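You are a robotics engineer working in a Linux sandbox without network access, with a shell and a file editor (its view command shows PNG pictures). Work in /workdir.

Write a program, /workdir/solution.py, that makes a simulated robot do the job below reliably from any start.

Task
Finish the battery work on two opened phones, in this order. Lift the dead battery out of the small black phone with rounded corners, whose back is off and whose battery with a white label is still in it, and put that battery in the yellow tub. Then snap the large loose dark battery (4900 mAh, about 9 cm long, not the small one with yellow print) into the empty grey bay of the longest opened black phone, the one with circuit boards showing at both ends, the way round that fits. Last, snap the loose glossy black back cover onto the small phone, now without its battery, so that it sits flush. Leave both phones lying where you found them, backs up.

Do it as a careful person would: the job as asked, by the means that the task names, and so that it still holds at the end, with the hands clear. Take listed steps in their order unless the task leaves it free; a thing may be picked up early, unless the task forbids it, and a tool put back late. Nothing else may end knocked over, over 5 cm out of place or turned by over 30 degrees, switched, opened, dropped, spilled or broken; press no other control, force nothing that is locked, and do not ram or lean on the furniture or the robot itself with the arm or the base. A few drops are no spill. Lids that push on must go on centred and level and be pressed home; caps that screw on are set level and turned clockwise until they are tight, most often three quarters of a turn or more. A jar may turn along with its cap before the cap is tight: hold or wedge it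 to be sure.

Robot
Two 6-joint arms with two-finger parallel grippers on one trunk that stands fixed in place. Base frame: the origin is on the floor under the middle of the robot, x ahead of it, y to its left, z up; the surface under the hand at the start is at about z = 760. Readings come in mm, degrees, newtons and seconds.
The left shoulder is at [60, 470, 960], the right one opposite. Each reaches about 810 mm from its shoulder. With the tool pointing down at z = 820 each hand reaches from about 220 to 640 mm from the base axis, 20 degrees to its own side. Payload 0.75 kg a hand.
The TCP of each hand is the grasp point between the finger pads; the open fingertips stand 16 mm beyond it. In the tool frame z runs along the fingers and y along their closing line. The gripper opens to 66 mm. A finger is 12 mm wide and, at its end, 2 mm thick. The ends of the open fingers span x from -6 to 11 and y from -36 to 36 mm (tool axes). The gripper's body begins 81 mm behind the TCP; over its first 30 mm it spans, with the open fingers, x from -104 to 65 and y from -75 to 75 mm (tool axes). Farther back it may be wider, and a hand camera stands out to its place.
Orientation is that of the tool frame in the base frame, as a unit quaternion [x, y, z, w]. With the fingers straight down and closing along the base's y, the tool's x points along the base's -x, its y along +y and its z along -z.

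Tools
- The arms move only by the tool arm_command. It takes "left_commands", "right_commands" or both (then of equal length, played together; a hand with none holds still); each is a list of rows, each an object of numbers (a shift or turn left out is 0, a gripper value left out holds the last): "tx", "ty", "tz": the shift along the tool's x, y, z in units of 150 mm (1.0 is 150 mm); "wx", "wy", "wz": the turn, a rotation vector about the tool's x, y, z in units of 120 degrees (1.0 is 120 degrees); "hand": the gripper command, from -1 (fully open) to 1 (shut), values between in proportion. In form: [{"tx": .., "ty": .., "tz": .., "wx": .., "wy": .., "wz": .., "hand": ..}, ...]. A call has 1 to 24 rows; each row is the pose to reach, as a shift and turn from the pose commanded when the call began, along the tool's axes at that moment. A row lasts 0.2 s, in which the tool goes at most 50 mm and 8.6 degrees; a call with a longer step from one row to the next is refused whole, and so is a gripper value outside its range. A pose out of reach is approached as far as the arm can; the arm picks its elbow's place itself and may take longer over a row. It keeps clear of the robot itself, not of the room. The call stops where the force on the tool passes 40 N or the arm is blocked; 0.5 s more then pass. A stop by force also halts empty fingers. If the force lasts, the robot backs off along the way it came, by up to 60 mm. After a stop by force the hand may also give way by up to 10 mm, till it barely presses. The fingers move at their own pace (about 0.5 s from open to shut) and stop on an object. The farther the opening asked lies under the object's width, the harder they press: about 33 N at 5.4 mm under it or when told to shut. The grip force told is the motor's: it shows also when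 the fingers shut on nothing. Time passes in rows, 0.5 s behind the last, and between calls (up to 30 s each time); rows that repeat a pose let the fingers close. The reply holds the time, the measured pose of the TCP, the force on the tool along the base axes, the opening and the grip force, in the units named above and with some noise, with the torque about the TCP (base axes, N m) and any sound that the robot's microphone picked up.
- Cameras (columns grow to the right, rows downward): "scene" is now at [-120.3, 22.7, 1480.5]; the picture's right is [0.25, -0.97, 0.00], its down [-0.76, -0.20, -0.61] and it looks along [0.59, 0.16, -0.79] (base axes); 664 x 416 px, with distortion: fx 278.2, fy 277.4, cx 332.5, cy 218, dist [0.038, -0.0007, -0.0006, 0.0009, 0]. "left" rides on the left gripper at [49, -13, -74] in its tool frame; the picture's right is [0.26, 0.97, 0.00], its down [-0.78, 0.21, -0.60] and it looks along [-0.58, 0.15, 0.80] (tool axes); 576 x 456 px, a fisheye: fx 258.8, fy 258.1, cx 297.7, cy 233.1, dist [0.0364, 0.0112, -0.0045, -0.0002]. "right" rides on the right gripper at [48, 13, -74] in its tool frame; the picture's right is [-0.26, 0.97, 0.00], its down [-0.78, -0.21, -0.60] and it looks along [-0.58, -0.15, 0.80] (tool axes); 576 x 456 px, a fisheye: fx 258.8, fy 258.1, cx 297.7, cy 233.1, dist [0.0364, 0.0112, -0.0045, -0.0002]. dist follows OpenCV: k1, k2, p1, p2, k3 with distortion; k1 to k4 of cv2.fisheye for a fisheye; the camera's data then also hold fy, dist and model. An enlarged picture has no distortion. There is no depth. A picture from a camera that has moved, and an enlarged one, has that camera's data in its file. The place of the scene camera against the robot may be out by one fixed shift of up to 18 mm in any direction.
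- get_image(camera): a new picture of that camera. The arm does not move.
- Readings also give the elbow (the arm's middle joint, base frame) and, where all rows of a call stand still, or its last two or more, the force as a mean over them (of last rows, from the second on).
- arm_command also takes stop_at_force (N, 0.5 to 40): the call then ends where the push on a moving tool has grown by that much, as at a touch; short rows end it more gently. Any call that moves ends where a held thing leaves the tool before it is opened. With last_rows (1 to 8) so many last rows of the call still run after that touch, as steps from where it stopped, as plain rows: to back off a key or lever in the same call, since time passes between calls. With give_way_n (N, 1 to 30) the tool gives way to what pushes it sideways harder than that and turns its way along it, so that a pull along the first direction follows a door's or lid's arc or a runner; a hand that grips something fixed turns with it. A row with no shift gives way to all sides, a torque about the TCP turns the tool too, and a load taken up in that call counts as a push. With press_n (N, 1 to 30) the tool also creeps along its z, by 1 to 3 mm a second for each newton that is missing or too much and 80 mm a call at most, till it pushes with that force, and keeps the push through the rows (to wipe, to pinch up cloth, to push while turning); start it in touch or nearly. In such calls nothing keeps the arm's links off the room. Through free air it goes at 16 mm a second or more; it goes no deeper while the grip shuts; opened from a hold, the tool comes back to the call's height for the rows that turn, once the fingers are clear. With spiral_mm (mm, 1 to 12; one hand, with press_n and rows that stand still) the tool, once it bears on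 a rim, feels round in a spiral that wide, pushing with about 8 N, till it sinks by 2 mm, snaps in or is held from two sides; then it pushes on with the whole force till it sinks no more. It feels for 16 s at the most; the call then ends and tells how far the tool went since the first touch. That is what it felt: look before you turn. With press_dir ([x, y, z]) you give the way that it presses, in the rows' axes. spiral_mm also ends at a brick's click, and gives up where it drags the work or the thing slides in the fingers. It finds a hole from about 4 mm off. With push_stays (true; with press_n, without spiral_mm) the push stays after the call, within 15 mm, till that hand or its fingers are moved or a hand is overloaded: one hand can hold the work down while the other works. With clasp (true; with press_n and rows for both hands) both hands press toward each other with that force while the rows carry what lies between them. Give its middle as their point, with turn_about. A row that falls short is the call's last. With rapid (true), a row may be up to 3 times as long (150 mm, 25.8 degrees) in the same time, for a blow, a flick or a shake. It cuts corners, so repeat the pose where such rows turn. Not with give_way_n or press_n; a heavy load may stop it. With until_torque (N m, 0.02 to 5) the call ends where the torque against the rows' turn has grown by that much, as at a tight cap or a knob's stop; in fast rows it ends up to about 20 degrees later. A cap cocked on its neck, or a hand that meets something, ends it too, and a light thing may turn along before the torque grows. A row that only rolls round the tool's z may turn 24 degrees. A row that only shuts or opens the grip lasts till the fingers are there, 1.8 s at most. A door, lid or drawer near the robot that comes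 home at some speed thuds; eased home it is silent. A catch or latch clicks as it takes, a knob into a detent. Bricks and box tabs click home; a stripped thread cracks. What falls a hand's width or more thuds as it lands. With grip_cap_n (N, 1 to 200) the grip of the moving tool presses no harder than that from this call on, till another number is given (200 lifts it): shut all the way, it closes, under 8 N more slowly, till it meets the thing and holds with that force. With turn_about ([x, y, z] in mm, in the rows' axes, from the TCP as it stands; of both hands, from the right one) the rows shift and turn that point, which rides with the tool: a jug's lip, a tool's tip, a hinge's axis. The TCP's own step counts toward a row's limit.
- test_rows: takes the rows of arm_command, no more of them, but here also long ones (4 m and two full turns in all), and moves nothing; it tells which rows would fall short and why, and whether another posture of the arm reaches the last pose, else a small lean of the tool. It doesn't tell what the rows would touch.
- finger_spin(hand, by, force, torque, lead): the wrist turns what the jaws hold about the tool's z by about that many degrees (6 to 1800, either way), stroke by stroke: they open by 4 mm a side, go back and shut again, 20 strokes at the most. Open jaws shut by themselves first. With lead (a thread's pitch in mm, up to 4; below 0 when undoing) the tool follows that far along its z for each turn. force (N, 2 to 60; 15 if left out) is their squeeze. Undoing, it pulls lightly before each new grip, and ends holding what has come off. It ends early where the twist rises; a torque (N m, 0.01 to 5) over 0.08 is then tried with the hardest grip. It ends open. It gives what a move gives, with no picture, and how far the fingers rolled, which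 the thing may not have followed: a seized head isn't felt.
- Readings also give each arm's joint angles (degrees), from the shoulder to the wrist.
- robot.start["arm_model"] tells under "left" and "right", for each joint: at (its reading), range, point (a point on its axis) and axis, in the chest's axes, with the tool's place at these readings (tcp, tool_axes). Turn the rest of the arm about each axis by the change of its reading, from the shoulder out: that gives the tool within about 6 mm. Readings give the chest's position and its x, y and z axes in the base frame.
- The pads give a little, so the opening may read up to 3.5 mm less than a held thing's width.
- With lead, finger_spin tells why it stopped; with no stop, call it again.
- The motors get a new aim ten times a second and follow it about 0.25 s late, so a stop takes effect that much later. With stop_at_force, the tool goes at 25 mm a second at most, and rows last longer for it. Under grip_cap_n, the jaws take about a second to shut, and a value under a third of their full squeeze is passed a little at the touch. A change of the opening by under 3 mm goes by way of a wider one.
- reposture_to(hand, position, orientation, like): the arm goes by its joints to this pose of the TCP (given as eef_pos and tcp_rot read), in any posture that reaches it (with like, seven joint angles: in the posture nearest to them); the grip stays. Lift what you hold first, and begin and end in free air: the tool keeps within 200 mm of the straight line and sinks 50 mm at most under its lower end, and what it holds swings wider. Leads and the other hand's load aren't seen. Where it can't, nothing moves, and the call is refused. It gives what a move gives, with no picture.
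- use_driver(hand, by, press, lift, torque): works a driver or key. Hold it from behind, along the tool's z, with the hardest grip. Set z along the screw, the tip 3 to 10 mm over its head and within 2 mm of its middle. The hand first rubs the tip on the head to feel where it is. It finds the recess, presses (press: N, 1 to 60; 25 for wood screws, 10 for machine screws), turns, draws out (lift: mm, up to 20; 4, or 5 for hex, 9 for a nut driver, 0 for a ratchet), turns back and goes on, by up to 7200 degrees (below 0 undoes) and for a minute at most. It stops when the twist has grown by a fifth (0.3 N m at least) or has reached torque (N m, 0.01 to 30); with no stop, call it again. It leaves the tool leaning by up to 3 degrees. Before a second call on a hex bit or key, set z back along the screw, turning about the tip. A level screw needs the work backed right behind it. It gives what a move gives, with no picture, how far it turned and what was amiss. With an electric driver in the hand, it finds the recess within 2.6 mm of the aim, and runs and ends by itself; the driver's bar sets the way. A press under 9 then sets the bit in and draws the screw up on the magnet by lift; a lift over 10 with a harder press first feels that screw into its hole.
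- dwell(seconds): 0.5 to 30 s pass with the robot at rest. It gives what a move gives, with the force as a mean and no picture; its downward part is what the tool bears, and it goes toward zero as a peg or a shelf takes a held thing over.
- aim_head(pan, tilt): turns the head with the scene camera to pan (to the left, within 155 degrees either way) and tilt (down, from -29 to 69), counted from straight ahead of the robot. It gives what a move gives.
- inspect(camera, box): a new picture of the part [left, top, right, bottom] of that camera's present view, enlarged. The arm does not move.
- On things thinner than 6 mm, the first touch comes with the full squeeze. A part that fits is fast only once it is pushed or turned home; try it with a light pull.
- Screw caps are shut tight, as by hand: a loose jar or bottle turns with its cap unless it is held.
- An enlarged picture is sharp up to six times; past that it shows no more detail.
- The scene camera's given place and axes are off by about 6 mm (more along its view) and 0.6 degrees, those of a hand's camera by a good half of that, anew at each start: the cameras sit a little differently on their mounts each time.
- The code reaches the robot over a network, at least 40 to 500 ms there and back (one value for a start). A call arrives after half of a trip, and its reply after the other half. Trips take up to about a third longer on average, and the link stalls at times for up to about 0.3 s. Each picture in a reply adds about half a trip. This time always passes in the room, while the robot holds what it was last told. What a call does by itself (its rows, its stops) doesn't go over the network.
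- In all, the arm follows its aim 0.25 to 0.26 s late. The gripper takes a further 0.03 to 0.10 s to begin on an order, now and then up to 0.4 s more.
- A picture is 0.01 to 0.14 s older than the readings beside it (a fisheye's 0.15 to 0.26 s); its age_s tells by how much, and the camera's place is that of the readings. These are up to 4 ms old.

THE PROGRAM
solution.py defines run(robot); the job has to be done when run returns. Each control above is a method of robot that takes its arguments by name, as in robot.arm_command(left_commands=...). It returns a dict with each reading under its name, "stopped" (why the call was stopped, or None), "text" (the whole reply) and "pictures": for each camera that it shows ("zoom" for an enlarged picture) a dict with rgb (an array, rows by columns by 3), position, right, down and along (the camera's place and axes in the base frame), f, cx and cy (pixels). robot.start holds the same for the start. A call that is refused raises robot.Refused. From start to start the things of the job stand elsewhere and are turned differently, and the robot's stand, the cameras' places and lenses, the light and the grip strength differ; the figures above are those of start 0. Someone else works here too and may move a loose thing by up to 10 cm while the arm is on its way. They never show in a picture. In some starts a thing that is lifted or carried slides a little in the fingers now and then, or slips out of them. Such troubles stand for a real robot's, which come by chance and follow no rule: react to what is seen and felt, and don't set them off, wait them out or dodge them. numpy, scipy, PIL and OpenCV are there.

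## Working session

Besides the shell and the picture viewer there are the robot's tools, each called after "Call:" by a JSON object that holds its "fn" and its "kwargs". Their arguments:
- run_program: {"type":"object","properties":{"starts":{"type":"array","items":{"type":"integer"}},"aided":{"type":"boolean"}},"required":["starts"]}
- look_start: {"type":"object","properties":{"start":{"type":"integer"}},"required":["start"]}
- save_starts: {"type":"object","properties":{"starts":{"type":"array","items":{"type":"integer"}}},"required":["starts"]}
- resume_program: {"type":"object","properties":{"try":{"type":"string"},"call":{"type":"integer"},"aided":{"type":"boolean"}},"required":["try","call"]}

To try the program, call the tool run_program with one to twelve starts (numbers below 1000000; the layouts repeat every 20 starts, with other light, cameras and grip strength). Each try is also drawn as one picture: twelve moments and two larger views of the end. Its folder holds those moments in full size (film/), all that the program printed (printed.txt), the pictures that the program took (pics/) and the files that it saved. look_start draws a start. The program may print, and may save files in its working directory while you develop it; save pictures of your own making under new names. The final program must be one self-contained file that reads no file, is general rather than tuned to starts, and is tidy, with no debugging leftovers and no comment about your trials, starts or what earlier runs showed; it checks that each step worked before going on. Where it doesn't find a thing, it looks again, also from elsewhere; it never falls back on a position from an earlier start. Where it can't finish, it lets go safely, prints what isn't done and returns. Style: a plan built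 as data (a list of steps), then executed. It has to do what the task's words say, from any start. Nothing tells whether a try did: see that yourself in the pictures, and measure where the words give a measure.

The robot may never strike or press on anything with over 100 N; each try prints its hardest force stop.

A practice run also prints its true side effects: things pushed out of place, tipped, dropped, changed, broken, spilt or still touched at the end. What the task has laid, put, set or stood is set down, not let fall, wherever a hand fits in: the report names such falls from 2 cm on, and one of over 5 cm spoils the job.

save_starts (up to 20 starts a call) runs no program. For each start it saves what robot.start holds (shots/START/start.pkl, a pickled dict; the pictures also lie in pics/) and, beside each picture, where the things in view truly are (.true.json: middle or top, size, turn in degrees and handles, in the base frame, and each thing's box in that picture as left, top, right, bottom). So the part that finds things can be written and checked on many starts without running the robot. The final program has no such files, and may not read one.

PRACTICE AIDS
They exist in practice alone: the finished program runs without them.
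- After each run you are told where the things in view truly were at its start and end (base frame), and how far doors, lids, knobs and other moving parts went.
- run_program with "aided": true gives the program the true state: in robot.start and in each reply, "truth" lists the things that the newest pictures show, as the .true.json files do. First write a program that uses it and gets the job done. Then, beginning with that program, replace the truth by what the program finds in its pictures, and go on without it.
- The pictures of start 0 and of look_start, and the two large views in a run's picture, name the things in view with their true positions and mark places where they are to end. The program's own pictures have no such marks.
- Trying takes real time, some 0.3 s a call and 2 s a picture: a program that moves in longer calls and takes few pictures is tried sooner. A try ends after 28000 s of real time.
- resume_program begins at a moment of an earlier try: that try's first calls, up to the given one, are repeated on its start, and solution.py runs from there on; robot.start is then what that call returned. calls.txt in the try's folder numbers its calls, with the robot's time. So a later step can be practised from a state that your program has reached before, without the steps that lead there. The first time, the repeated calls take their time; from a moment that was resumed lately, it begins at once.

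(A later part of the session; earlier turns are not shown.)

```bash
cd /workdir && cat src/f_work.py
```

```text
# ---------------------------------------------------------------- looking and moving

AREA = (130, 660, -560, 400)                        # where things are sought: x from, x to, y from, y to
GAZES = [(-4, 54), (6, 54), (-14, 54), (-4, 47)]    # the head's pan and tilt
HAND_BOX = {"left": [140, 10, 470, 310], "right": [125, 10, 455, 310]}
WIDE_BOX = [0, 0, 576, 456]
SURE, FAIR = 0.75, 0.58                             # shares of a thing's edges that a picture bears out


def around(at, radius=170):
    return at[0, 3] - radius, at[0, 3] + radius, at[1, 3] - radius, at[1, 3] + radius


class Cell:
    """The robot at its bench, and what it knows of the things there."""

    def __init__(self, robot):
        self.link = Link(robot)
        self.arms = [Arm(self.link, "left"), Arm(self.link, "right")]
        self.things = [TUB, DEAD_BATTERY, UPTURNED_BATTERY, LONG_PHONE, SMALL_PHONE, NEW_BATTERY, COVER]
        self.places = {}                    # where each was last seen or left
        self.lost = set(self.things)
        self.gazes = cycle(GAZES)
        self.head_error = self.first_view = self.bench = self.middle = None

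    def others(self, *these):
        """The things on the bench but these, with their places."""
        these += tuple(arm.load for arm in self.arms)
        return [(thing, at) for thing, at in self.places.items() if thing not in these]

    def solids(self, *these):
        return [thing.corners(at, 3) for thing, at in self.others(*these)]

    def in_tub(self, at):
        return TUB in self.places and TUB.beside(self.places[TUB], at[:3, 3]) < 0

    def lose(self, *things):
        self.places = {thing: at for thing, at in self.places.items() if thing not in things}
        self.lost.update(things)

    def finish_with(self, *things):
        self.lose(*things)
        self.things = [thing for thing in self.things if thing not in things]

    def uncovered(self, view, thing):
        """The view, blind where what stands higher may hide a thing."""
        own = self.places[thing]

        def hides(other, at):
            return not self.in_tub(own) if other is TUB else at[2, 3] > own[2, 3] + 2.5 and thing is not TUB

        return view.without([other.corners(at, 1) for other, at in self.others(thing, *self.lost) if hides(other, at)])

    def candidates(self, view, thing, area):
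        """Where a thing may lie. One without print must show a bare face, in an outline that was not there at first."""
        def bare_and_new(at):
            pixels = view.project(carry(at, np.mgrid[-16:17, -22:23, 4:5].T[0]))
            face = np.log(sample(view.rgb, pixels).mean(2) + 30)
            return (face - blur(face, 3)).std() < 0.04 and fit(self.first_view, thing.edges, at)[1] < 0.5

        return [at for at in search(view, thing.edges, area) if thing is not UPTURNED_BATTERY or bare_and_new(at)]

    def locate(self, view, thing, area=None):
        """Notes where the view shows a thing: near its last place, or else anywhere in `area`. Tells if it does."""
        place, score = None, 0
        if thing in self.places:
            near = [self.places[thing] @ pose((x, y, 0)) for x, y in product((0, -2.5, 2.5), repeat=2)]
            place, score = self.resting(self.uncovered(view, thing), thing, near)
        for part in (view.without(self.solids(thing, *self.lost)), view) if area else ():
            if score < SURE and (guesses := self.candidates(part, thing, area)):
                elsewhere, merit = self.resting(part, thing, guesses)
                if merit * (0.7 + 0.3 * part.share(thing.edges, elsewhere)) > max(thing.proof, score + 0.05):
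                    place, score = elsewhere, merit
        if score >= FAIR:
            self.places[thing] = place
            self.lost.discard(thing)
        return score >= FAIR

    def under(self, thing, at):
        """What a loose part lies on or in, wholly or partly, each with how far outside it the part's middle is."""
        return {other: other.beside(place, at[:3, 3]) for other, place in self.others(thing)
                if not thing.floors and other.floors and other.beside(place, thing.footprint(at)).min() < 0}

    def resting(self, view, thing, guesses):
        """The best pose near the guesses: level, or tilted where it lies partly on another thing."""
        def floors(at):
            return next((other.floors for other, beside in self.under(thing, at).items() if beside < 0), (0,))

        level = ranked(fit(view, thing.edges, view.laid(guess, z)) for guess in guesses for z in floors(guess))
        if self.under(thing, level[0][0]):
            starts = [guesses[0]] + [at for at, _ in level[:12:2]]
            at, score = best_of(fit(view, thing.edges, at, PROPPED, (8, 6, 4, 3, 2, 2)) for at in starts)
            if score > level[0][1] + 0.12 and -3 < thing.corners(at)[:, 2].min() - TABLE_Z < 7.5:
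                return at, score
        return level[0]

    def turn_head(self):
        pan, tilt = next(self.gazes)
        self.link.call("aim_head", pan=pan, tilt=tilt)

    def panorama(self):
        """A sharp picture of the whole bench from the scene camera."""
        whole = self.link.call("get_image", camera="scene")["pictures"]["scene"]
        size = np.array(whole["rgb"].shape[1::-1]) * whole["f"] / 1500
        tiles = []
        for place in product((-0.85, 0, 0.85), (-0.42, 0.42)):
            middle = (whole["cx"], whole["cy"]) + size * place
            box = np.r_[middle - size / 2, middle + size / 2].round().astype(int).tolist()
            tiles.append(self.link.picture("scene", box))
        return View(stitch(tiles))

    def survey(self):
        """Finds the things from the head, and maps the bench between them."""
        view = self.panorama()
        if self.head_error is None:
            self.calibrate_head(view)
        view.pose = moved(view.told, self.head_error)
        for thing in self.things:
            self.locate(view, thing, AREA)
        self.bench = Bench(view.without(self.solids()))

    def calibrate_head(self, view):
        """Finds the scene camera's true height and tilt from the things that it plainly shows."""
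        rough = {thing: best_of(fit(view, thing.edges, view.laid(guess, z))
                                for guess in search(view, thing.edges, AREA) for z in range(-24, 25, 12))
                 for thing in (TUB, LONG_PHONE, SMALL_PHONE, NEW_BATTERY)}
        plain = {thing: at for thing, (at, score) in rough.items() if score > FAIR}
        if len(plain) < 3:
            self.turn_head()
            raise Trouble("the scene camera shows too few of the things")
        rise = np.mean([at[2, 3] for at in plain.values()]) - TABLE_Z
        view.pose = raised(view.pose, -rise)
        self.places = level_camera(view, {thing: view.laid(raised(at, -rise), 0) for thing, at in plain.items()})
        self.head_error, self.first_view = gap(view.pose, view.told), view
        self.middle = flat(min(at[0, 3] for at in self.places.values()), 0, TABLE_Z, 0)

    def calibrate_hand(self, arm):
        """Finds how a hand's camera truly sits, from the fingertips in its picture."""
        arm.grip(40)
        for lean in (21, 28, 15, 36):
            self.park(arm, lean)
            view = View(self.link.picture(arm.side, [190, 110, 406, 300]))
            at, score = find_fingers(view.posed(arm.mount), arm.opening)
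            if score > SURE:
                arm.mount = inv(at) @ arm.mount
                return
        raise Trouble(f"the {arm.side} camera does not show its fingertips")

    def look(self, arm):
        """A picture from a hand. It tells where the hand truly is, and how its load lies in the fingers."""
        def take(box):
            return View(self.link.picture(arm.side, box)).posed(arm.mount).without(finger_solids(arm.opening))

        view = wide = take(HAND_BOX[arm.side])
        if arm.load:
            arm.hold = self.measure_hold(view, arm)
            view, wide = (each.without([arm.load.corners(arm.hold, 1.5)]) for each in (view, take(WIDE_BOX)))
        solids = self.solids()
        for ground, reach in ((wide, 25), (view, 60)):
            camera = arm.tip @ arm.mount
            for distance in (reach, 8):
                camera = self.bench.match_patches(ground.posed(camera).without(solids), distance)
            camera, area = self.bench.align(ground.posed(camera).without(solids))
            if area > 1500:
                arm.error = gap(camera @ inv(arm.mount), arm.reading)
                break
        return view.posed(arm.tip @ arm.mount)

    @staticmethod
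    def measure_hold(view, arm):
        found = fit(view, arm.load.edges, arm.hold, PINCHED)
        if found[1] < SURE:
            slips = product((0, -4, 4, -8, 8, -14, 14), [0], (0, -2), [0], (0, -6, 6, -12, 12, -20, 20), [0])
            found = best_of(fit(view, arm.load.edges, moved(arm.hold, np.array(slip)), PINCHED, (8, 6, 4, 3, 2))
                            for slip in slips)
        if found[1] < 0.5 or arm.opening < 35:
            raise Trouble(f"the {arm.load.name} has slipped in the fingers")
        return found[0]

    def see(self, arm, thing):
        """Measures a thing and what it lies on with a hand's camera. Tells if it is about where it was thought."""
        expected, view = self.places[thing], self.look(arm)
        for other in self.under(thing, expected):
            self.locate(view, other, around(expected) if other.size[0] > thing.size[0] else None)
        if not self.locate(view, thing, around(expected)):
            self.lost.add(thing)
            raise Trouble(f"the {thing.name} does not show where it was")
        return norm(gap(self.places[thing], expected)) < 6

    def tub_is_filled(self, arm):
        """Tells if the camera of a hand above the tub sees something grey amid the yellow."""
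        self.see(arm, TUB)
        view = self.look(arm)
        pixels = view.project(carry(self.places[TUB], np.mgrid[-54:55, -39:40, 60:61].T[0]))
        red, _, blue = sample(blur(view.rgb, 1.5), pixels)[view.shows(pixels)].T + 10
        return np.sum((blue > 0.7 * red) & (red < np.percentile(red, 75))) > 200

    def find(self, *faces):
        """Gives the face that a thing shows. If the head saw none, the hand cameras go over the bench."""
        for arm in self.arms:
            for y, x in product((20, 170, 320), (130, 0)):
                goal = arm.leaning(flat(self.middle[0, 3] + x, np.copysign(y, arm.shoulder[1]), TABLE_Z + 150, 0))
                if self.lost.issuperset(faces) and arm.reaches(goal):
                    arm.move(goal)
                    view = self.look(arm)
                    for face in faces:
                        self.locate(view, face, around(goal, 220))
            self.park(arm)
        if self.lost.issuperset(faces):
            self.turn_head()
            raise Trouble(f"the {faces[0].name} is not to be seen")
        return next(face for face in faces if face not in self.lost)

    def clearance(self, points, *ignored):
        return min(thing.distance(at, points) for thing, at in self.others(*ignored))

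    @staticmethod
    def bulk(arm):
        """Points on the outside of a hand and its load, in the tip frame."""
        points = hand_points(arm.opening)
        return np.vstack([points, arm.load.footprint(arm.hold)]) if arm.load else points

    def travel(self, arm, goal):
        """Goes to `goal` clear of the things: straight, else round them, else over them."""
        if self.in_tub(arm.tip):
            self.rise(arm)
        start, bulk = arm.tip, self.bulk(arm)
        wanted = min(10, *(self.clearance(carry(end, bulk)) - 1 for end in (start, goal)))
        rows = arm.path(goal, arm.angles)
        midway = moved(arm.forward(rows[len(rows) // 2])[0], arm.error)
        aside = unit(np.cross(gap(goal, start)[:3], (0, 0, 1)))

        def over(z):
            return [raised(end, z - end[2, 3]) for end in (start, goal) if end[2, 3] < z - 3] + [goal]

        def room(route):
            path = [arm.angles]
            try:
                for stop in route:
                    path += arm.path(stop, path[-1], pace=12)
            except Trouble:
                return -np.inf
            return self.clearance(np.vstack([carry(moved(arm.forward(row)[0], arm.error), bulk) for row in path]))

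        routes = [[goal], over(max(start[2, 3], goal[2, 3])),
                  *([pose(aside * side) @ midway, goal] for side in (40, -40, 80, -80)), over(TABLE_Z + 85)]
        for stop in next((route for route in routes if room(route) >= wanted), routes[-1]):
            arm.move(stop)

    @staticmethod
    def rise(arm):
        """Takes a hand straight up, above all the things."""
        if arm.tip[2, 3] < TABLE_Z + 75:
            arm.move(arm.leaning(raised(arm.tip, TABLE_Z + 95 - arm.tip[2, 3])))

    def park(self, arm, lean=21):
        """Takes a hand up and aside, out of the head's view of the bench."""
        goal = pose((330, np.copysign(390, arm.shoulder[1]), TABLE_Z + 280), (0, -lean, 0))
        self.rise(arm)
        step = gap(goal, arm.tip)
        if norm(step[:3]) > 40 or norm(step[3:]) > 4:
            arm.move(goal)
```

```bash
cd /workdir && cat src/a_head.py src/c_things.py; cat dev.py; cat rep.py
```

```text
"""Battery work on two opened phones."""
import re
from copy import copy
from dataclasses import dataclass, replace
from itertools import cycle, pairwise, product

import cv2
import numpy as np
from numpy.linalg import inv, norm
from scipy import fft
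from scipy.spatial.transform import Rotation

TABLE_Z = 760.0
ATTEMPTS = 8        # at each step of the plan


class Trouble(Exception):
    """A step did not go as planned."""


class Link:
    """The robot's controls. `catch` tells if one was last heard to take ("snap") or to let go ("pop")."""

    def __init__(self, robot):
        self.robot, self.start, self.catch = robot, robot.start, None

    def call(self, control, **arguments):
        try:
            reply = getattr(self.robot, control)(**arguments)
        except self.robot.Refused as refusal:
            raise Trouble(refusal) from refusal
        self.catch = [self.catch, *re.findall("snap|pop", str(reply.get("heard")))][-1]
        return reply

    def picture(self, camera, box):
        return self.call("inspect", camera=camera, box=box)["pictures"]["zoom"]


# ---------------------------------------------------------------- poses (4 x 4, mm, degrees)

def pose(position=(0, 0, 0), turn=(0, 0, 0)):
    """The pose with this position and rotation vector."""
    matrix = np.eye(4)
    matrix[:3, :3] = Rotation.from_rotvec(turn, degrees=True).as_matrix()
    matrix[:3, 3] = position
    return matrix


def flat(x, y, z, yaw):
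    return pose((x, y, z), (0, 0, yaw))


def turn_of(matrix):
    return Rotation.from_matrix(matrix[:3, :3]).as_rotvec(degrees=True)


def yaw_of(matrix):
    return np.degrees(np.arctan2(matrix[1, 0], matrix[0, 0]))


def moved(matrix, step):
    """A pose shifted by step[:3] and turned on the spot by step[3:], both in the outer axes."""
    result = pose(turn=step[3:]) @ matrix
    result[:3, 3] = matrix[:3, 3] + step[:3]
    return result


def raised(matrix, height):
    return pose((0, 0, height)) @ matrix


def gap(goal, now):
    """The step that moved() needs to bring now to goal."""
    return np.r_[goal[:3, 3] - now[:3, 3], turn_of(goal[:3, :3] @ now[:3, :3].T)]


def carry(matrix, points):
    return points @ matrix[:3, :3].T + matrix[:3, 3]


def unit(vectors):
    return vectors / (norm(vectors, axis=-1, keepdims=True) + 1e-12)


# ---------------------------------------------------------------- the things of the job

@dataclass(frozen=True, eq=False)
class Thing:
    """Its frame lies in the middle of its underside: x across it, y toward its head, z up."""
    name: str
    size: tuple
    floors: tuple       # the heights at which a loose part may lie level on or in it
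    proof: float        # the share of its edges that must show to tell it from look-alikes
    edges: np.ndarray

    def corners(self, at, margin=0.0):
        width, length, height = self.size
        box = product((-width / 2 - margin, width / 2 + margin), (-length / 2 - margin, length / 2 + margin),
                      (0, height))
        return carry(at, np.array(list(box)))

    def footprint(self, at):
        return carry(at, outline(0, 0, 0, *self.size[:2], 0, EITHER, spacing=8)[:, :3])

    def beside(self, at, points):
        """How far the points lie outside it, seen from above."""
        beyond = np.abs(carry(inv(at), points)[..., :2]) - np.array(self.size[:2]) / 2
        return norm(beyond.clip(0), axis=-1) + beyond.max(-1).clip(max=0)

    def distance(self, at, points, inside=False):
        """How near the points come to it, or to its wall from the inside; less than zero if they strike it."""
        beside = -self.beside(at, points) - 3 if inside else self.beside(at, points)
        beyond = np.c_[beside, points[:, 2] - at[2, 3] - self.size[2]]
        return (norm(beyond.clip(0), axis=1) + beyond.max(1).clip(max=0)).min()


SMALL_PHONE = Thing("small phone", (56, 121, 4.2), (4.2, 5.2), 0.72, np.vstack([
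    outline(0, 0, 3.6, 55.2, 120.1, 11.9, EITHER),
    outline(8.1, 30.1, 4.1, 20.3, 16.3, 1.6, LIGHTER),         # card holder
    outline(0, -12, 4.3, 44.2, 58.2, 1.5, LIGHTER)]))          # battery bed
DEAD_BATTERY = Thing("dead battery", (42, 55, 4.2), (), 0.77, np.vstack([
    outline(0, 0, 4.0, 42, 55, 2, EITHER, spacing=3),
    outline(0, 4.0, 4.2, 24.2, 10.2, 0.5, LIGHTER),            # label
    outline(0, -21, 4.2, 41, 6.2, 0.5, LIGHTER)]))             # hatched band
UPTURNED_BATTERY = Thing("upturned battery", (42, 55, 4.2), (), 0.64, outline(0, 0, 4.0, 42, 55, 2, EITHER))
COVER = Thing("back cover", (57, 122, 6), (), 0.7, np.vstack([
    outline(0, 0, 0, 56.75, 122.35, 12.4, EITHER, bulge=8.8, spacing=2.5),
    outline(-14.85, 44.95, 6, 10.7, 12.2, 3.9, LIGHTER, spacing=0.8),     # camera ring
    outline(-15, 45, 6, 5.9, 5.9, 2.95, DARKER, spacing=0.7),
    outline(6.4, 46, 6, 17, 1.1, 0, LIGHTER),                  # speaker slit
    outline(-2, -24.85, 6, 17.6, 2.5, 0, LIGHTER, spacing=0.8)]))     # maker's name
NEW_BATTERY = Thing("large battery", (62, 88, 4.5), (), 0.66, np.vstack([
    outline(0, 0, 4.4, 62.2, 88.3, 2.8, EITHER, spacing=2),
    lines([(-25.4, 19.4, 4.4), (-23.3, -1.4, 4.4), (-12.8, 1.7, 4.4), (-14.8, 21.4, 4.4)], LIGHTER),    # printed frame
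    outline(-11.1, -38, 4.6, 10.85, 12.3, 0.5, LIGHTER, spacing=1),   # contact tab
    outline(3, -10, 4.4, 9.54, 9.54, 4.77, LIGHTER, spacing=1),       # printed symbols
    outline(-25, -13, 4.4, 5.3, 5.3, 2.65, LIGHTER, spacing=1),
    outline(15.15, 28, 4.4, 5.7, 5.7, 2, LIGHTER, spacing=1)]))
LONG_PHONE = Thing("long phone", (74, 163, 7.6), (3, 4, 7.6), 0.58, np.vstack([
    outline(0, 0, 7.6, 74.2, 163.3, 9.4, EITHER, spacing=3),   # rim
    outline(0, 0, 7.5, 69.85, 158.9, 7.5, EITHER, spacing=3),
    outline(-2, -11, 3, 62.85, 88.7, 2.7, LIGHTER, spacing=2),  # bay
    outline(0, -68.1, 5, 65.2, 19.1, 3.3, LIGHTER, spacing=2),  # lower board and its parts
    outline(-21, -66, 7.1, 17.2, 13.3, 2.3, LIGHTER),
    outline(-3, -71, 7.5, 10.2, 8.3, 1.6, LIGHTER),
    outline(-14, 72, 7.5, 15.3, 8.3, 2.2, LIGHTER),            # parts of the main board
    outline(-24, 39, 7.4, 12.2, 6.2, 0.5, LIGHTER),
    outline(3, 61, 7.25, 11.3, 12.35, 2.9, LIGHTER),
    outline(3, 40, 7.2, 7.2, 11.35, 2.3, LIGHTER),
    outline(-5, 39, 7.3, 3.9, 9.2, 1.6, LIGHTER),
    outline(20.1, 36, 6.7, 11.1, 4.2, 0.5, LIGHTER)]))
TUB = Thing("yellow tub", (120, 90, 60), (2,), 0.66, np.vstack([
    outline(0, 0, 60, 120, 90, 10, EITHER, spacing=2),
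    outline(0, 0, 60, 116, 86, 8, EITHER, spacing=2)]))


"""Development harness: logging proxy, checkpoints, overlays."""
import sys,pickle,os,time
import core
from core import *
np.set_printoptions(precision=2,suppress=True,linewidth=220)
NAMES={UPTURNED_BATTERY:'old phone battery',SMALL_PHONE:'black smartphone',DEAD_BATTERY:'old phone battery',TUB:'yellow dead cell tub',LONG_PHONE:'opened smartphone',NEW_BATTERY:'large phone battery',COVER:'black back cover'}
BY={t.name:t for t in NAMES}
class Proxy:
    def __init__(s,robot,n=0):
        s._r=robot;s.start=robot.start;s.Refused=robot.Refused;s.n=n;s.truth={};s.views=[];s.t=0;s.last=None
    def __getattr__(s,k):
        f=getattr(s._r,k)
        def g(**kw):
            r=f(**kw);s.n+=1;s.t=r.get('time_s',s.t);s.last=r
            for t in r.get('truth') or []:s.truth[t['name']]=t
            if r.get('stopped'):print('   STOP',s.n,r['stopped'],{k:r[k] for k in r if k.endswith(('width','finger_force','contact_force'))})
            for l in r['text'].split('\n'):
                if any(w in l.lower() for w in('sound','click','thud','heard','snap')):print('   SOUND',s.n,l,repr(r.get('heard')))
            return r
        return g
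    def tr(s,*things):
        for th in things:
            t=s.truth.get(NAMES[th]);t and print('   TRUE',th.name,t and {k:t[k] for k in t if k in('centre','yaw','tilt','foot_top_z')})
class P(pickle.Pickler):
    def persistent_id(s,o):
        if isinstance(o,Proxy):return 'robot'
        if isinstance(o,Thing):return o.name
def save(w,name):
    P(open(name+'.pkl','wb')).dump((w,w.robot.n));print('CHECKPOINT',name,'call',w.robot.n)
def load(path,robot=None):
    class U(pickle.Unpickler):
        def persistent_load(s,i):return robot if i=='robot' else BY[i]
    w,n=U(open(path,'rb')).load()
    if robot:robot.n=n
    return w
def six(m):return np.r_[m[:3,3],Rotation.from_matrix(m[:3,:3]@flat(0,0,0,-yaw_of(m))[:3,:3]).as_rotvec(degrees=True)[:2],yaw_of(m)]
def overlay(view,items,name=None):
    im=(255*(view.rgb[:,:,::-1].clip(0,255)/255)**.8).astype(np.uint8).copy()
    cv2.drawContours(im,cv2.findContours(view.open,cv2.RETR_LIST,cv2.CHAIN_APPROX_SIMPLE)[0],-1,(255,120,0),1)
    for edges,at in items:
        p,_,miss,w,seen=match_edges(view,edges,at,3)
        for u,m,ww,s in zip(view.project(p),miss,w,seen):
            if s:cv2.circle(im,tuple(np.round(u*16).astype(int)),14,(0,255,0) if abs(m)<.9 and ww>.5 else(0,0,255),-1,cv2.LINE_AA,4)
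    if name:cv2.imwrite(name,im)
    return im
Cell.robot=Arm.robot=property(lambda s:s.link.robot)
def begin(robot):
    sys.stdout=open('out.txt','w',1);os.makedirs('ov',exist_ok=True)
    return Proxy(robot)
def wrap(cls,name):
    old=getattr(cls,name)
    def deco(f):
        setattr(cls,name,lambda *a,**k:f(old,*a,**k))
    return deco
def F(arm):return arm.robot.last[arm.side+'_contact_force'] if arm.side+'_contact_force' in arm.robot.last else ''
@wrap(Arm,'move')
def _(old,s,goal,*a,**k):
    old(s,goal,*a,**k);print(f'  {s.robot.n} t{s.robot.t} move',s.side,six(goal).round(1),'miss',gap(s.tip,goal).round(1),'F',F(s),'w',s.opening,k or '')
@wrap(Arm,'nudge')
def _(old,s,goal):
    old(s,goal);print(f'    {s.robot.n} nudge miss',gap(s.tip,goal).round(1),'F',F(s))
@wrap(Arm,'bear')
def _(old,s,f,**k):
    old(s,f,**k);print(f'  {s.robot.n} bear',f,six(s.tip),'F',F(s))
@wrap(Arm,'grip')
def _(old,s,f):
    old(s,f);print(f'  {s.robot.n} grip',s.side,f,s.opening)
@wrap(Bench,'align')
def _(old,s,v):
    r=old(s,v);Bench.area=r[1];return r
@wrap(Cell,'look')
def _(old,s,arm):
    e=arm.error.copy();t=time.process_time();v=old(s,arm)
    print(f'  {s.robot.n} look',arm.side,'tip',six(arm.tip).round(1),'derr',(arm.error-e).round(1),'area',Bench.area,'cpu %.1f'%(time.process_time()-t),'WEAK'*int(Bench.area<1500));return v
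def record(r,view,thing,at,kind):
    if RECORD:r.views.append(dict(n=r.n,kind=kind,thing=thing.name,at=at,pose=view.pose,f=view.f,centre=view.centre,open=cv2.imencode('.png',view.open)[1],rgb=cv2.imencode('.png',view.rgb.clip(0,255).round().astype(np.uint8))[1]))
def unrecord(d):
    v=View.__new__(View);v.pose=v.told=d['pose'];v.f=d['f'];v.centre=d['centre'];v.open=cv2.imdecode(d['open'],0);v.rgb=cv2.imdecode(d['rgb'],1).astype(np.float32);return v
RECORD=True
_mh=Cell.measure_hold
def mh(view,arm):
    at=arm.hold
    try:
        at=_mh(view,arm);return at
    finally:
        print('     hold',arm.load.name,six(at),'score %.2f'%agreement(view,arm.load.edges,at));overlay(view,[(arm.load.edges,at)],f'ov/{arm.robot.n:03d}_hold.jpg');record(arm.robot,view,arm.load,at,'hold')
Cell.measure_hold=staticmethod(mh)
@wrap(Cell,'resting')
def _(old,s,view,thing,g):
    r=old(s,view,thing,g);s.tried.append((view,*r));return r
@wrap(Cell,'locate')
def _(old,s,view,thing,*a,**k):
    s.tried=[];g=s.places.get(thing);t=time.process_time();ok=old(s,view,thing,*a,**k);scene=view.rgb.shape[1]>800
    if s.tried:
        v,at,sc=max(s.tried,key=lambda x:x[2])
        print('     locate','S' if scene else 'H',thing.name,'ok' if ok else 'NOT FOUND',six(at).round(1),'d','' if g is None else gap(at,g)[[0,1,2,5]].round(1),'scores',[round(float(x[2]),2) for x in s.tried],'seen %.2f'%match_edges(v,thing.edges,at,3)[4].mean(),'cpu %.1f'%(time.process_time()-t))
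        if not scene:overlay(v,[(thing.edges,at)],f'ov/{s.robot.n:03d}_{thing.name.split()[0]}.jpg');record(s.robot,v,thing,at,'ok' if ok else 'no')
    s.tried=[];return ok
@wrap(Cell,'tub_is_filled')
def _(old,s,arm):
    r=old(s,arm);print('  tub filled',r);return r
@wrap(Cell,'panorama')
def _(old,s):
    Cell.pan=old(s);return Cell.pan
@wrap(Cell,'survey')
def _(old,s):
    try:old(s)
    finally:overlay(Cell.pan,[(t.edges,a) for t,a in s.places.items()],f'ov/{s.robot.n:03d}_pan.jpg');print('  head',s.head_error)
def step(name):
    @wrap(core,name)
    def _(old,cell,*a,**k):
        print('>>',name,'call',cell.robot.n)
        if name in('put_in_tub','snap_in','lay_on_seat'):P(open(f'cp{cell.robot.n}.pkl','wb')).dump(((cell,*a),cell.robot.n))
        try:return old(cell,*a,**k)
        finally:
            for x in a:
                if isinstance(x,Job):cell.robot.tr(x.part,x.base)
for n in('pick','lever_out','set_down','lay_on_seat','put_in_tub','snap_in'):step(n)
@wrap(core,'release')
def _(old,cell,arm,place):
    print('  release at',six(inv(place)@arm.tip@arm.hold));return old(cell,arm,place)
@wrap(core,'choose_grasp')
def _(old,*a):
    t=time.process_time();r=old(*a);print('  grasp',r[0].side,six(r[1]),r[2:],'cpu %.1f'%(time.process_time()-t));return r
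def main(robot,f=core.run):
    Cell.tried=[]
    robot=begin(robot)
    try:f(robot)
    except BaseException:
        import traceback;traceback.print_exc(file=sys.stdout);raise
    finally:pickle.dump(robot.views,open('views.pkl','wb'));print('END calls',robot.n,'cpu',time.process_time())
"""Short report of dev runs."""
import sys,re,glob
for n in sys.argv[1:]:
  for d in sorted(glob.glob(f'runs/{n}*_start*')):
    L=open(d+'/out.txt').read().splitlines();o=[]
    for l in L:
        l=re.sub(' +',' ',l.strip())
        if l.startswith(('Trouble','Not done','Traceback','END')) or 'Error' in l:o.append(l[:110])
        elif l.startswith('Done'):o.append('DONE')
        elif l.startswith('SOUND'):o.append(l.split()[1]+l.split()[-1])
        elif l.startswith('STOP'):o.append('STOP'+l.split()[1])
        elif l.startswith('>> set_down'):o.append('set_down')
        elif 'WEAK' in l:o.append('WEAK'+l.split()[0])
        elif l.startswith('grasp') and not re.search(r'\[ ?0\. 0\. 0\. 0\. 0\. -?90\.\]',l):o.append(l[:l.index(']')+1])
        elif l.startswith('locate'):
            sc=max(eval(re.search(r'scores (\[.*?\])',l)[1]));seen=float(re.search(r'seen (\S+)',l)[1]);nm=' '.join(l.split()[1:3])
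            m=re.search(r' d \[(.*?)\]',l);dd=[float(x) for x in m[1].split()] if m else [0]
            if 'NOT FOUND' in l:
                if seen>.3:o.append(f'NF {nm} {sc}/{seen}')
            elif max(map(abs,dd))>4.7:o.append(f'MOVED {nm} {dd} {sc}')
            elif sc<.68 and seen>.4:o.append(f'low {nm} {sc}')
        elif l.startswith('hold') and float(l.split()[-1])<.68:o.append('lowhold '+l.split()[1]+l.split()[-1])
    t=' | '.join(o);t=re.sub(r'STOP(\d+) \| Trouble: stopped in row \d+ \((\w+) hand\): the held thing left[^|]*',r'SLIP\1 ',t)
    t=re.sub(r'(NF H [^|]*\| ){3,}','NF... | ',t);print(d[5:],t[:900])
```

```bash
cd /workdir && for d in runs/04[3579]_start*; do echo -n "$d: "; awk '/>> snap_in/{exit} /SOUND|grip (left|right) 0/{printf "%s | ", $0}' $d/out.txt | sed 's/  */ /g; s/heard: [a-z, ]*//g' ; echo; done
```

```text
runs/043_start1:  23 grip left 0 40.9 | SOUND 24 'pop' | 
runs/043_start11:  24 grip left 0 40.8 | SOUND 27 'pop' | 35 grip left 0 0.0 | 
runs/043_start12:  25 grip left 0 41.1 | SOUND 26 'pop' | 
runs/043_start13:  SOUND 23 'pop' | 23 grip left 0 41.0 | 
runs/043_start15:  25 grip left 0 41.0 | SOUND 26 'pop' | 
runs/043_start16:  SOUND 25 'pop' | 25 grip left 0 40.8 | 
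runs/045_start17:  23 grip left 0 40.8 | SOUND 24 'pop' | 
runs/045_start18:  24 grip left 0 40.9 | SOUND 25 'pop' | 34 grip left 0 0.0 | 
runs/045_start19:  25 grip left 0 41.1 | SOUND 26 'pop' | 
runs/045_start23:  31 grip left 0 40.9 | SOUND 32 'pop' | 
runs/045_start27:  24 grip left 0 40.9 | SOUND 25 'pop' | 
runs/045_start29:  24 grip left 0 40.8 | SOUND 25 'pop' | 
runs/047_start100:  23 grip left 0 40.8 | SOUND 24 'pop' | 
runs/047_start101:  23 grip left 0 41.0 | SOUND 25 'pop' | 
runs/047_start103:  25 grip left 0 41.0 | SOUND 26 'pop' | 31 grip left 0 0.0 | 
runs/047_start105:  25 grip left 0 40.7 | SOUND 26 'pop' | 34 grip left 0 40.7 | 64 grip left 0 40.7 | 68 grip left 0 0.0 | 
runs/047_start106:  24 grip left 0 41.0 | SOUND 25 'pop' | 
runs/047_start107:  SOUND 23 'pop' | 23 grip left 0 40.9 | 
runs/047_start108:  24 grip left 0 40.8 | SOUND 26 'pop' | 
runs/047_start109:  26 grip left 0 40.8 | SOUND 28 'pop' | 
runs/047_start110:  27 grip left 0 40.8 | SOUND 28 'pop' | 37 grip left 0 0.0 | 
runs/047_start111:  23 grip left 0 40.7 | SOUND 26 'pop' | 
runs/047_start112:  SOUND 23 'pop' | 23 grip left 0 41.0 | 
runs/047_start114:  30 grip left 0 41.0 | SOUND 33 'pop' | 
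runs/049_start105:  26 grip left 0 40.7 | SOUND 27 'pop' | 
runs/049_start113:  SOUND 24 'pop' | 24 grip left 0 41.0 | 
runs/049_start115:  24 grip left 0 40.7 | SOUND 28 'pop' | 
runs/049_start116:  SOUND 25 'pop' | 25 grip left 0 40.8 | SOUND 26 'snap' | SOUND 28 'pop' | 29 grip left 0 0.0 | 
runs/049_start117:  24 grip left 0 40.8 | SOUND 27 'pop' | 
runs/049_start118:  24 grip left 0 40.7 | SOUND 28 'pop' | 
runs/049_start119:  24 grip left 0 40.9 | SOUND 25 'pop' | 34 grip left 0 0.0 | 
runs/049_start120:  SOUND 24 'pop' | 24 grip left 0 40.8 | 
runs/049_start122:  SOUND 23 'pop' | 23 grip left 0 40.9 | 
runs/049_start124:  24 grip left 0 40.8 | SOUND 25 'pop' | 
runs/049_start125:  24 grip left 0 40.8 | SOUND 25 'pop' | 
runs/049_start129:  SOUND 29 'pop' | 29 grip left 0 41.0 | 
```

```bash
cd /workdir && grep -h "SOUND" runs/0[34]*/out.txt | awk '{$1="";$2="";print}' | sort | uniq -c; for s in 049_start115 049_start118 049_start117 047_start114 047_start111 043_start11; do echo == $s; awk '/>> lever_out/{f=1} f{print; n++} n>7{exit}' runs/$s/out.txt; done
```

```text
     54   heard: pop 'pop'
     97   heard: snap 'snap'
== 049_start115
>> lever_out call 24
  25 t54.8 move left [399.  104.8 772.6  -0.1   9.9   0.5] miss [-0.6  1.3  3.1  0.2 -0.1  0. ] F [-13.1, 13.6, 0.3] w 40.7 {'free': False}
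   SOUND 28 heard: pop 'pop'
  28 bear 7 [396.3  107.93 770.39   0.47  10.     0.66] F [1.4, -1.2, 0.0]
  29 t62.3 move left [398.8 104.8 789.6  -0.   -0.1   0.5] miss [-0.9  0.5 -3.5  0.1  0.   0.1] F [9.0, -10.4, -3.3] w 40.7 
   TRUE dead battery {'centre': [397.0, 101.0, 787.0], 'yaw': -90.0, 'tilt': 4, 'foot_top_z': [783.0, 791.0]}
   TRUE yellow tub {'centre': [370.0, -40.0, 790.0], 'yaw': -90.0, 'tilt': 0, 'foot_top_z': [760.0, 820.0]}
  30 t65.4 move left [397.9 105.3 846.    0.1  -0.    0.6] miss [-0.7  0.3 -1.2  0.4  0.3  0. ] F [2.2, -1.1, -1.9] w 40.7 
== 049_start118
>> lever_out call 24
  25 t49.9 move left [412.8 145.8 772.4  -0.2   9.8  -0.4] miss [ 0.1 -0.4  1.1 -0.1 -0.2 -0.1] F [1.0, -0.7, 0.2] w 40.7 {'free': False}
   SOUND 28 heard: pop 'pop'
  28 bear 7 [411.82 146.17 770.3   -0.04   9.96  -0.29] F [-8.4, 6.7, -1.4]
  29 t57.1 move left [412.6 145.8 789.5  -0.2  -0.2  -0.3] miss [-0.7  0.9 -2.   0.1  0.2 -0.3] F [4.5, -4.6, -3.5] w 40.7 
   TRUE dead battery {'centre': [398.0, 151.0, 788.0], 'yaw': -90.0, 'tilt': 7, 'foot_top_z': [783.0, 794.0]}
   TRUE yellow tub {'centre': [370.0, 10.0, 790.0], 'yaw': -90.0, 'tilt': 0, 'foot_top_z': [760.0, 820.0]}
  30 t60.2 move left [411.9 146.7 840.3  -0.1   0.   -0.6] miss [ 0.5  0.1 -0.9  0.2  0.   0.1] F [-4.5, 3.6, -3.5] w 40.7 
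== 049_start117
>> lever_out call 24
  25 t44.2 move left [383.8 103.4 772.4  -0.3   9.8   0.3] miss [-0.5  0.   0.6  0.2 -0.  -0.1] F [-11.6, 11.7, -1.4] w 40.8 {'free': False}
   SOUND 27 heard: pop 'pop'
  28 bear 7 [381.41 105.73 766.14   0.43  10.29   0.29] F [-3.0, 2.8, -1.3]
  29 t50.8 move left [383.6 103.3 789.5  -0.2  -0.2   0.4] miss [ 0.5 -0.3 -2.1  0.1  0.2  0.2] F [8.3, -9.1, -1.6] w 40.8 
   TRUE dead battery {'centre': [399.0, 99.0, 788.0], 'yaw': -90.0, 'tilt': 4, 'foot_top_z': [784.0, 793.0]}
   TRUE yellow tub {'centre': [370.0, -40.0, 790.0], 'yaw': -90.0, 'tilt': 0, 'foot_top_z': [760.0, 820.0]}
  30 t53.6 move left [384.2 103.1 845.8  -0.1  -0.1   0.5] miss [-0.   0.2 -2.4  0.3  0.2 -0. ] F [11.7, -11.6, -0.5] w 40.8 
== 047_start114
>> lever_out call 30
  31 t55.9 move left [438.4  86.3 772.6   0.1  10.   -0.1] miss [ 0.3  0.8  1.9  0.  -0.  -0. ] F [-6.6, 5.5, 0.1] w 41.0 {'free': False}
   SOUND 33 heard: pop 'pop'
  34 bear 7 [435.58  90.58 766.75   0.84  10.58   0.06] F [12.2, -11.7, -0.9]
  35 t62.8 move left [438.2  86.3 789.5   0.1  -0.   -0.1] miss [-0.8  2.2 -3.6  0.3  0.3  0.2] F [1.9, -2.3, -2.6] w 41.0 
   TRUE dead battery {'centre': [448.0, 103.0, 787.0], 'yaw': -90.0, 'tilt': 6, 'foot_top_z': [782.0, 792.0]}
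   TRUE yellow tub {'centre': [420.0, -40.0, 790.0], 'yaw': -90.0, 'tilt': 0, 'foot_top_z': [760.0, 820.0]}
  36 t65.8 move left [437.4  88.5 848.1   0.4   0.2   0.1] miss [ 0.1  0.3 -2.   0.1  0.2 -0.3] F [0.2, -0.5, -2.1] w 41.0 
== 047_start111
>> lever_out call 23
  24 t48.1 move left [399.1  85.8 772.2   0.2   9.9  -0.5] miss [ 0.5 -1.   1.5 -0.1 -0.4  0.1] F [-2.7, 3.1, 0.4] w 40.7 {'free': False}
   SOUND 26 heard: pop 'pop'
  27 bear 7 [396.75  87.52 767.41   0.6   10.18  -0.4 ] F [-3.4, 3.2, -0.9]
  28 t55.8 move left [399.   85.8 789.1   0.1  -0.1  -0.5] miss [-1.2  0.3 -3.5  0.1  0.3 -0.1] F [-0.4, 0.4, -3.9] w 40.7 
   TRUE dead battery {'centre': [397.0, 101.0, 787.0], 'yaw': -90.0, 'tilt': 3, 'foot_top_z': [784.0, 791.0]}
   TRUE yellow tub {'centre': [370.0, -40.0, 790.0], 'yaw': -90.0, 'tilt': 0, 'foot_top_z': [760.0, 820.0]}
  29 t59.0 move left [397.8  86.1 843.8   0.1   0.2  -0.7] miss [ 0.  -0.2 -0.7 -0.1 -0.1  0.1] F [11.1, -10.8, -0.6] w 40.7 
== 043_start11
>> lever_out call 24
  25 t48.9 move left [392.4 109.7 772.4   0.1  10.    0.3] miss [ 0.3 -0.4  2.2 -0.  -0.3 -0.1] F [-2.6, 3.6, 0.0] w 40.8 {'free': False}
   SOUND 27 heard: pop 'pop'
  28 bear 7 [390.42 112.22 768.33   0.73  10.37   0.4 ] F [-3.6, 3.0, -1.5]
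  29 t56.0 move left [392.1 109.7 789.4   0.1   0.    0.3] miss [-0.6  0.3 -1.6  0.  -0.  -0.2] F [8.3, -9.1, -2.3] w 40.8 
   TRUE dead battery {'centre': [397.0, 101.0, 789.0], 'yaw': -90.0, 'tilt': 2, 'foot_top_z': [786.0, 792.0]}
   TRUE yellow tub {'centre': [370.0, -40.0, 790.0], 'yaw': -90.0, 'tilt': 0, 'foot_top_z': [760.0, 820.0]}
  30 t59.0 move left [391.6 110.  844.2   0.1  -0.    0.2] miss [-0.   0.1 -1.9  0.2  0.1  0. ] F [5.2, -6.0, -1.2] w 40.8 
```

```bash
cd /workdir && for s in 049_start120 049_start119; do echo == $s; grep -E "STOP|grip (left|right) 0|hold |>> (pick|snap|put)|TRUE (large|dead|back)" runs/$s/out.txt | cut -c1-150; done; grep -c "held thing left" runs/04[3579]_start*/out.txt | tr '\n' ' '
```

```text
== 049_start120
>> put_in_tub call 7
>> pick call 14
  24 grip left 0 40.8
   TRUE dead battery {'centre': [448.0, 151.0, 784.0], 'yaw': -90.0, 'tilt': 1, 'foot_top_z': [781.0, 787.0]}
     hold dead battery [  1.1    0.09  -0.63  -0.06   0.31 -89.85] score 0.95
   TRUE dead battery {'centre': [414.0, 4.0, 764.0], 'yaw': -91.0, 'tilt': 0, 'foot_top_z': [762.0, 766.0]}
>> snap_in call 37
>> pick call 44
  54 grip right 0 61.0
   STOP 55 stopped in row 8 (right hand): the held thing left the tool; the commanded pose is now the measured one {'left_contact_force': [-1.4, 1.3, 
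   TRUE large battery {'centre': [310.0, -151.0, 762.0], 'yaw': 0.0, 'tilt': 0, 'foot_top_z': [760.0, 764.0]}
   TRUE large battery {'centre': [310.0, -151.0, 762.0], 'yaw': 0.0, 'tilt': 0, 'foot_top_z': [760.0, 764.0]}
  56 grip right 0 0.0
>> snap_in call 58
>> pick call 65
  74 grip right 0 61.0
   TRUE large battery {'centre': [311.0, -151.0, 783.0], 'yaw': 0.0, 'tilt': 0, 'foot_top_z': [780.0, 785.0]}
     hold large battery [ 0.87 -0.11 -3.25 -0.03 -0.09 89.89] score 1.00
   STOP 78 stopped in row 18 (right hand): the held thing left the tool; the commanded pose is now the measured one {'left_contact_force': [0.1, 0.6, 
   TRUE large battery {'centre': [333.0, -170.0, 762.0], 'yaw': 41.0, 'tilt': 0, 'foot_top_z': [760.0, 764.0]}
   TRUE large battery {'centre': [333.0, -170.0, 762.0], 'yaw': 41.0, 'tilt': 0, 'foot_top_z': [760.0, 764.0]}
  79 grip right 0 0.0
>> snap_in call 81
>> pick call 88
  97 grip right 0 61.0
   TRUE large battery {'centre': [334.0, -170.0, 786.0], 'yaw': 41.0, 'tilt': 0, 'foot_top_z': [783.0, 788.0]}
     hold large battery [ 0.87 -0.11 -0.56 -0.03 -0.31 90.09] score 0.99
   STOP 102 stopped in row 2 (right hand): the held thing left the tool; the commanded pose is now the measured one {'left_contact_force': [0.3, -0.3,
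   TRUE large battery {'centre': [398.0, -225.0, 767.0], 'yaw': 159.0, 'tilt': 5, 'foot_top_z': [760.0, 774.0]}
   TRUE large battery {'centre': [398.0, -225.0, 767.0], 'yaw': 159.0, 'tilt': 5, 'foot_top_z': [760.0, 774.0]}
  103 grip right 0 0.0
>> snap_in call 105
>> pick call 112
  122 grip right 0 61.0
   TRUE large battery {'centre': [397.0, -226.0, 791.0], 'yaw': 159.0, 'tilt': 5, 'foot_top_z': [784.0, 797.0]}
     hold large battery [-0.92 -0.09  0.7   0.02  0.09 89.8 ] score 0.99
     hold large battery [-0.89 -0.08  0.68  0.04  0.06 89.8 ] score 0.98
   STOP 129 stopped in row 7 (right hand): the held thing left the tool; the commanded pose is now the measured one {'left_contact_force': [0.7, 0.3, 
   TRUE large battery {'centre': [449.0, -198.0, 770.0], 'yaw': -158.0, 'tilt': 0, 'foot_top_z': [768.0, 772.0]}
   TRUE large battery {'centre': [449.0, -198.0, 770.0], 'yaw': -158.0, 'tilt': 0, 'foot_top_z': [768.0, 772.0]}
  130 grip right 0 0.0
>> snap_in call 133
>> pick call 140
  149 grip right 0 61.0
   TRUE large battery {'centre': [448.0, -199.0, 791.0], 'yaw': -158.0, 'tilt': 1, 'foot_top_z': [788.0, 794.0]}
     hold large battery [  0.52  -0.1    2.07  -0.01  -0.41 -90.19] score 0.89
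     hold large battery [  0.49  -0.13   2.06   0.    -0.39 -90.2 ] score 0.84
     hold large battery [  0.55  -0.12   2.    -0.04  -0.42 -90.16] score 0.78
     hold large battery [  0.44  -0.16   2.07  -0.04  -0.36 -90.18] score 0.79
   TRUE large battery {'centre': [459.0, -178.0, 768.0], 'yaw': -157.0, 'tilt': 4, 'foot_top_z': [763.0, 772.0]}
  167 grip right 0 0.0
   TRUE large battery {'centre': [458.0, -179.0, 765.0], 'yaw': -157.0, 'tilt': 0, 'foot_top_z': [763.0, 767.0]}
>> snap_in call 175
>> pick call 182
  191 grip left 0 55.8
   TRUE back cover {'centre': [320.0, 169.0, 791.0], 'yaw': 1.0, 'tilt': 0, 'foot_top_z': [788.0, 794.0]}
     hold back cover [ -0.02   0.23  -0.04   0.01  -0.21 -89.72] score 0.79
     hold back cover [ -0.1    0.18  -0.11  -0.02  -0.14 -89.6 ] score 0.83
     hold back cover [ -0.09   0.17  -0.14  -0.03  -0.16 -89.55] score 0.85
     hold back cover [ -0.1    0.22  -0.18   0.    -0.24 -89.57] score 0.88
   TRUE back cover {'centre': [459.0, 152.0, 767.0], 'yaw': -90.0, 'tilt': 0, 'foot_top_z': [764.0, 770.0]}
   TRUE back cover {'centre': [459.0, 152.0, 767.0], 'yaw': -90.0, 'tilt': 0, 'foot_top_z': [764.0, 770.0]}
== 049_start119
>> put_in_tub call 7
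>> pick call 14
  24 grip left 0 40.9
   TRUE dead battery {'centre': [449.0, 100.0, 786.0], 'yaw': -89.0, 'tilt': 1, 'foot_top_z': [783.0, 788.0]}
     hold dead battery [  0.5    0.08  -3.15  -0.    -0.45 -89.98] score 0.90
   STOP 33 stopped in row 8 (left hand): the held thing left the tool; the commanded pose is now the measured one {'left_contact_force': [9.5, -13.1, 
   TRUE dead battery {'centre': [422.0, -69.0, 764.0], 'yaw': -93.0, 'tilt': 0, 'foot_top_z': [762.0, 766.0]}
  34 grip left 0 0.0
>> put_in_tub call 36
   TRUE dead battery {'centre': [422.0, -69.0, 764.0], 'yaw': -93.0, 'tilt': 0, 'foot_top_z': [762.0, 766.0]}
>> snap_in call 48
>> pick call 55
  64 grip right 0 61.0
   TRUE large battery {'centre': [310.0, -200.0, 784.0], 'yaw': 0.0, 'tilt': 0, 'foot_top_z': [781.0, 786.0]}
     hold large battery [ 0.97 -0.13 -0.63 -0.07 -0.49 90.07] score 0.97
   STOP 68 stopped in row 12 (right hand): the held thing left the tool; the commanded pose is now the measured one {'left_contact_force': [-2.4, 1.1,
   TRUE large battery {'centre': [320.0, -209.0, 762.0], 'yaw': 16.0, 'tilt': 0, 'foot_top_z': [760.0, 764.0]}
   TRUE large battery {'centre': [320.0, -209.0, 762.0], 'yaw': 16.0, 'tilt': 0, 'foot_top_z': [760.0, 764.0]}
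  69 grip right 0 0.0
>> snap_in call 71
>> pick call 78
  88 grip right 0 61.0
   TRUE large battery {'centre': [321.0, -207.0, 785.0], 'yaw': 16.0, 'tilt': 0, 'foot_top_z': [783.0, 788.0]}
     hold large battery [-0.35 -0.14 -0.57 -0.1   0.01 89.97] score 0.96
     hold large battery [-0.37 -0.16 -0.61 -0.1   0.06 89.94] score 0.88
   STOP 96 stopped in row 5 (right hand): the held thing left the tool; the commanded pose is now the measured one {'left_contact_force': [-0.3, 0.4, 
   TRUE large battery {'centre': [449.0, -280.0, 770.0], 'yaw': -176.0, 'tilt': 0, 'foot_top_z': [768.0, 772.0]}
   TRUE large battery {'centre': [449.0, -280.0, 770.0], 'yaw': -176.0, 'tilt': 0, 'foot_top_z': [768.0, 772.0]}
  97 grip right 0 0.0
>> snap_in call 99
>> pick call 106
  115 grip right 0 61.0
   TRUE large battery {'centre': [447.0, -281.0, 791.0], 'yaw': -176.0, 'tilt': 1, 'foot_top_z': [788.0, 794.0]}
     hold large battery [  0.02  -0.13   1.08  -0.24  -0.03 -90.05] score 0.87
     hold large battery [ -0.    -0.14   1.07  -0.4   -0.06 -90.06] score 0.84
     hold large battery [  0.03  -0.12   1.05  -0.53  -0.03 -90.1 ] score 0.84
     hold large battery [  0.02  -0.06   1.13  -0.59   0.06 -90.1 ] score 0.76
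     hold large battery [ -0.03  -0.05   1.17  -0.61   0.06 -90.15] score 0.72
     hold large battery [  0.02  -0.11   1.03  -0.66  -0.04 -90.11] score 0.83
     hold large battery [  0.01  -0.07   1.1   -0.66   0.07 -90.15] score 0.72
     hold large battery [  0.03  -0.09   1.03  -0.69  -0.08 -90.09] score 0.77
   TRUE large battery {'centre': [457.0, -255.0, 770.0], 'yaw': -174.0, 'tilt': 0, 'foot_top_z': [768.0, 772.0]}
  154 grip right 0 0.0
  161 grip right 0 0.0
   TRUE large battery {'centre': [454.0, -256.0, 765.0], 'yaw': -174.0, 'tilt': 0, 'foot_top_z': [763.0, 767.0]}
>> snap_in call 172
>> pick call 179
  189 grip left 0 55.7
   TRUE back cover {'centre': [320.0, 119.0, 788.0], 'yaw': 0.0, 'tilt': 1, 'foot_top_z': [785.0, 792.0]}
     hold back cover [  0.92   0.2   -0.47   0.07  -0.12 -89.89] score 0.82
     hold back cover [  0.88   0.31  -0.46   0.13   0.09 -89.93] score 0.82
     hold back cover [  0.89   0.3   -0.47   0.15   0.1  -89.88] score 0.83
     hold back cover [  0.88   0.33  -0.44   0.23   0.11 -89.84] score 0.93
   TRUE back cover {'centre': [461.0, 99.0, 767.0], 'yaw': -90.0, 'tilt': 0, 'foot_top_z': [764.0, 770.0]}
   TRUE back cover {'centre': [461.0, 99.0, 767.0], 'yaw': -90.0, 'tilt': 0, 'foot_top_z': [764.0, 770.0]}
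runs/043_start1/out.txt:2 runs/043_start11/out.txt:2 runs/043_start12/out.txt:0 runs/043_start13/out.txt:0 runs/043_start15/out.txt:0 runs/043_start16/out.txt:2 runs/045_start17/out.txt:0 runs/045_start18/out.txt:2 runs/045_start19/out.txt:2 runs/045_start23/out.txt:0 runs/045_start27/out.txt:0 runs/045_start29/out.txt:0 runs/047_start100/out.txt:0 runs/047_start101/out.txt:0 runs/047_start103/out.txt:2 runs/047_start105/out.txt:2 runs/047_start106/out.txt:0 runs/047_start107/out.txt:0 runs/047_start108/out.txt:0 runs/047_start109/out.txt:0 runs/047_start110/out.txt:4 runs/047_start111/out.txt:0 runs/047_start112/out.txt:0 runs/047_start114/out.txt:0 runs/049_start105/out.txt:0 runs/049_start113/out.txt:0 runs/049_start115/out.txt:0 runs/049_start116/out.txt:4 runs/049_start117/out.txt:2 runs/049_start118/out.txt:0 runs/049_start119/out.txt:6 runs/049_start120/out.txt:8 runs/049_start122/out.txt:0 runs/049_start124/out.txt:0 runs/049_start125/out.txt:0 runs/049_start129/out.txt:0 
```

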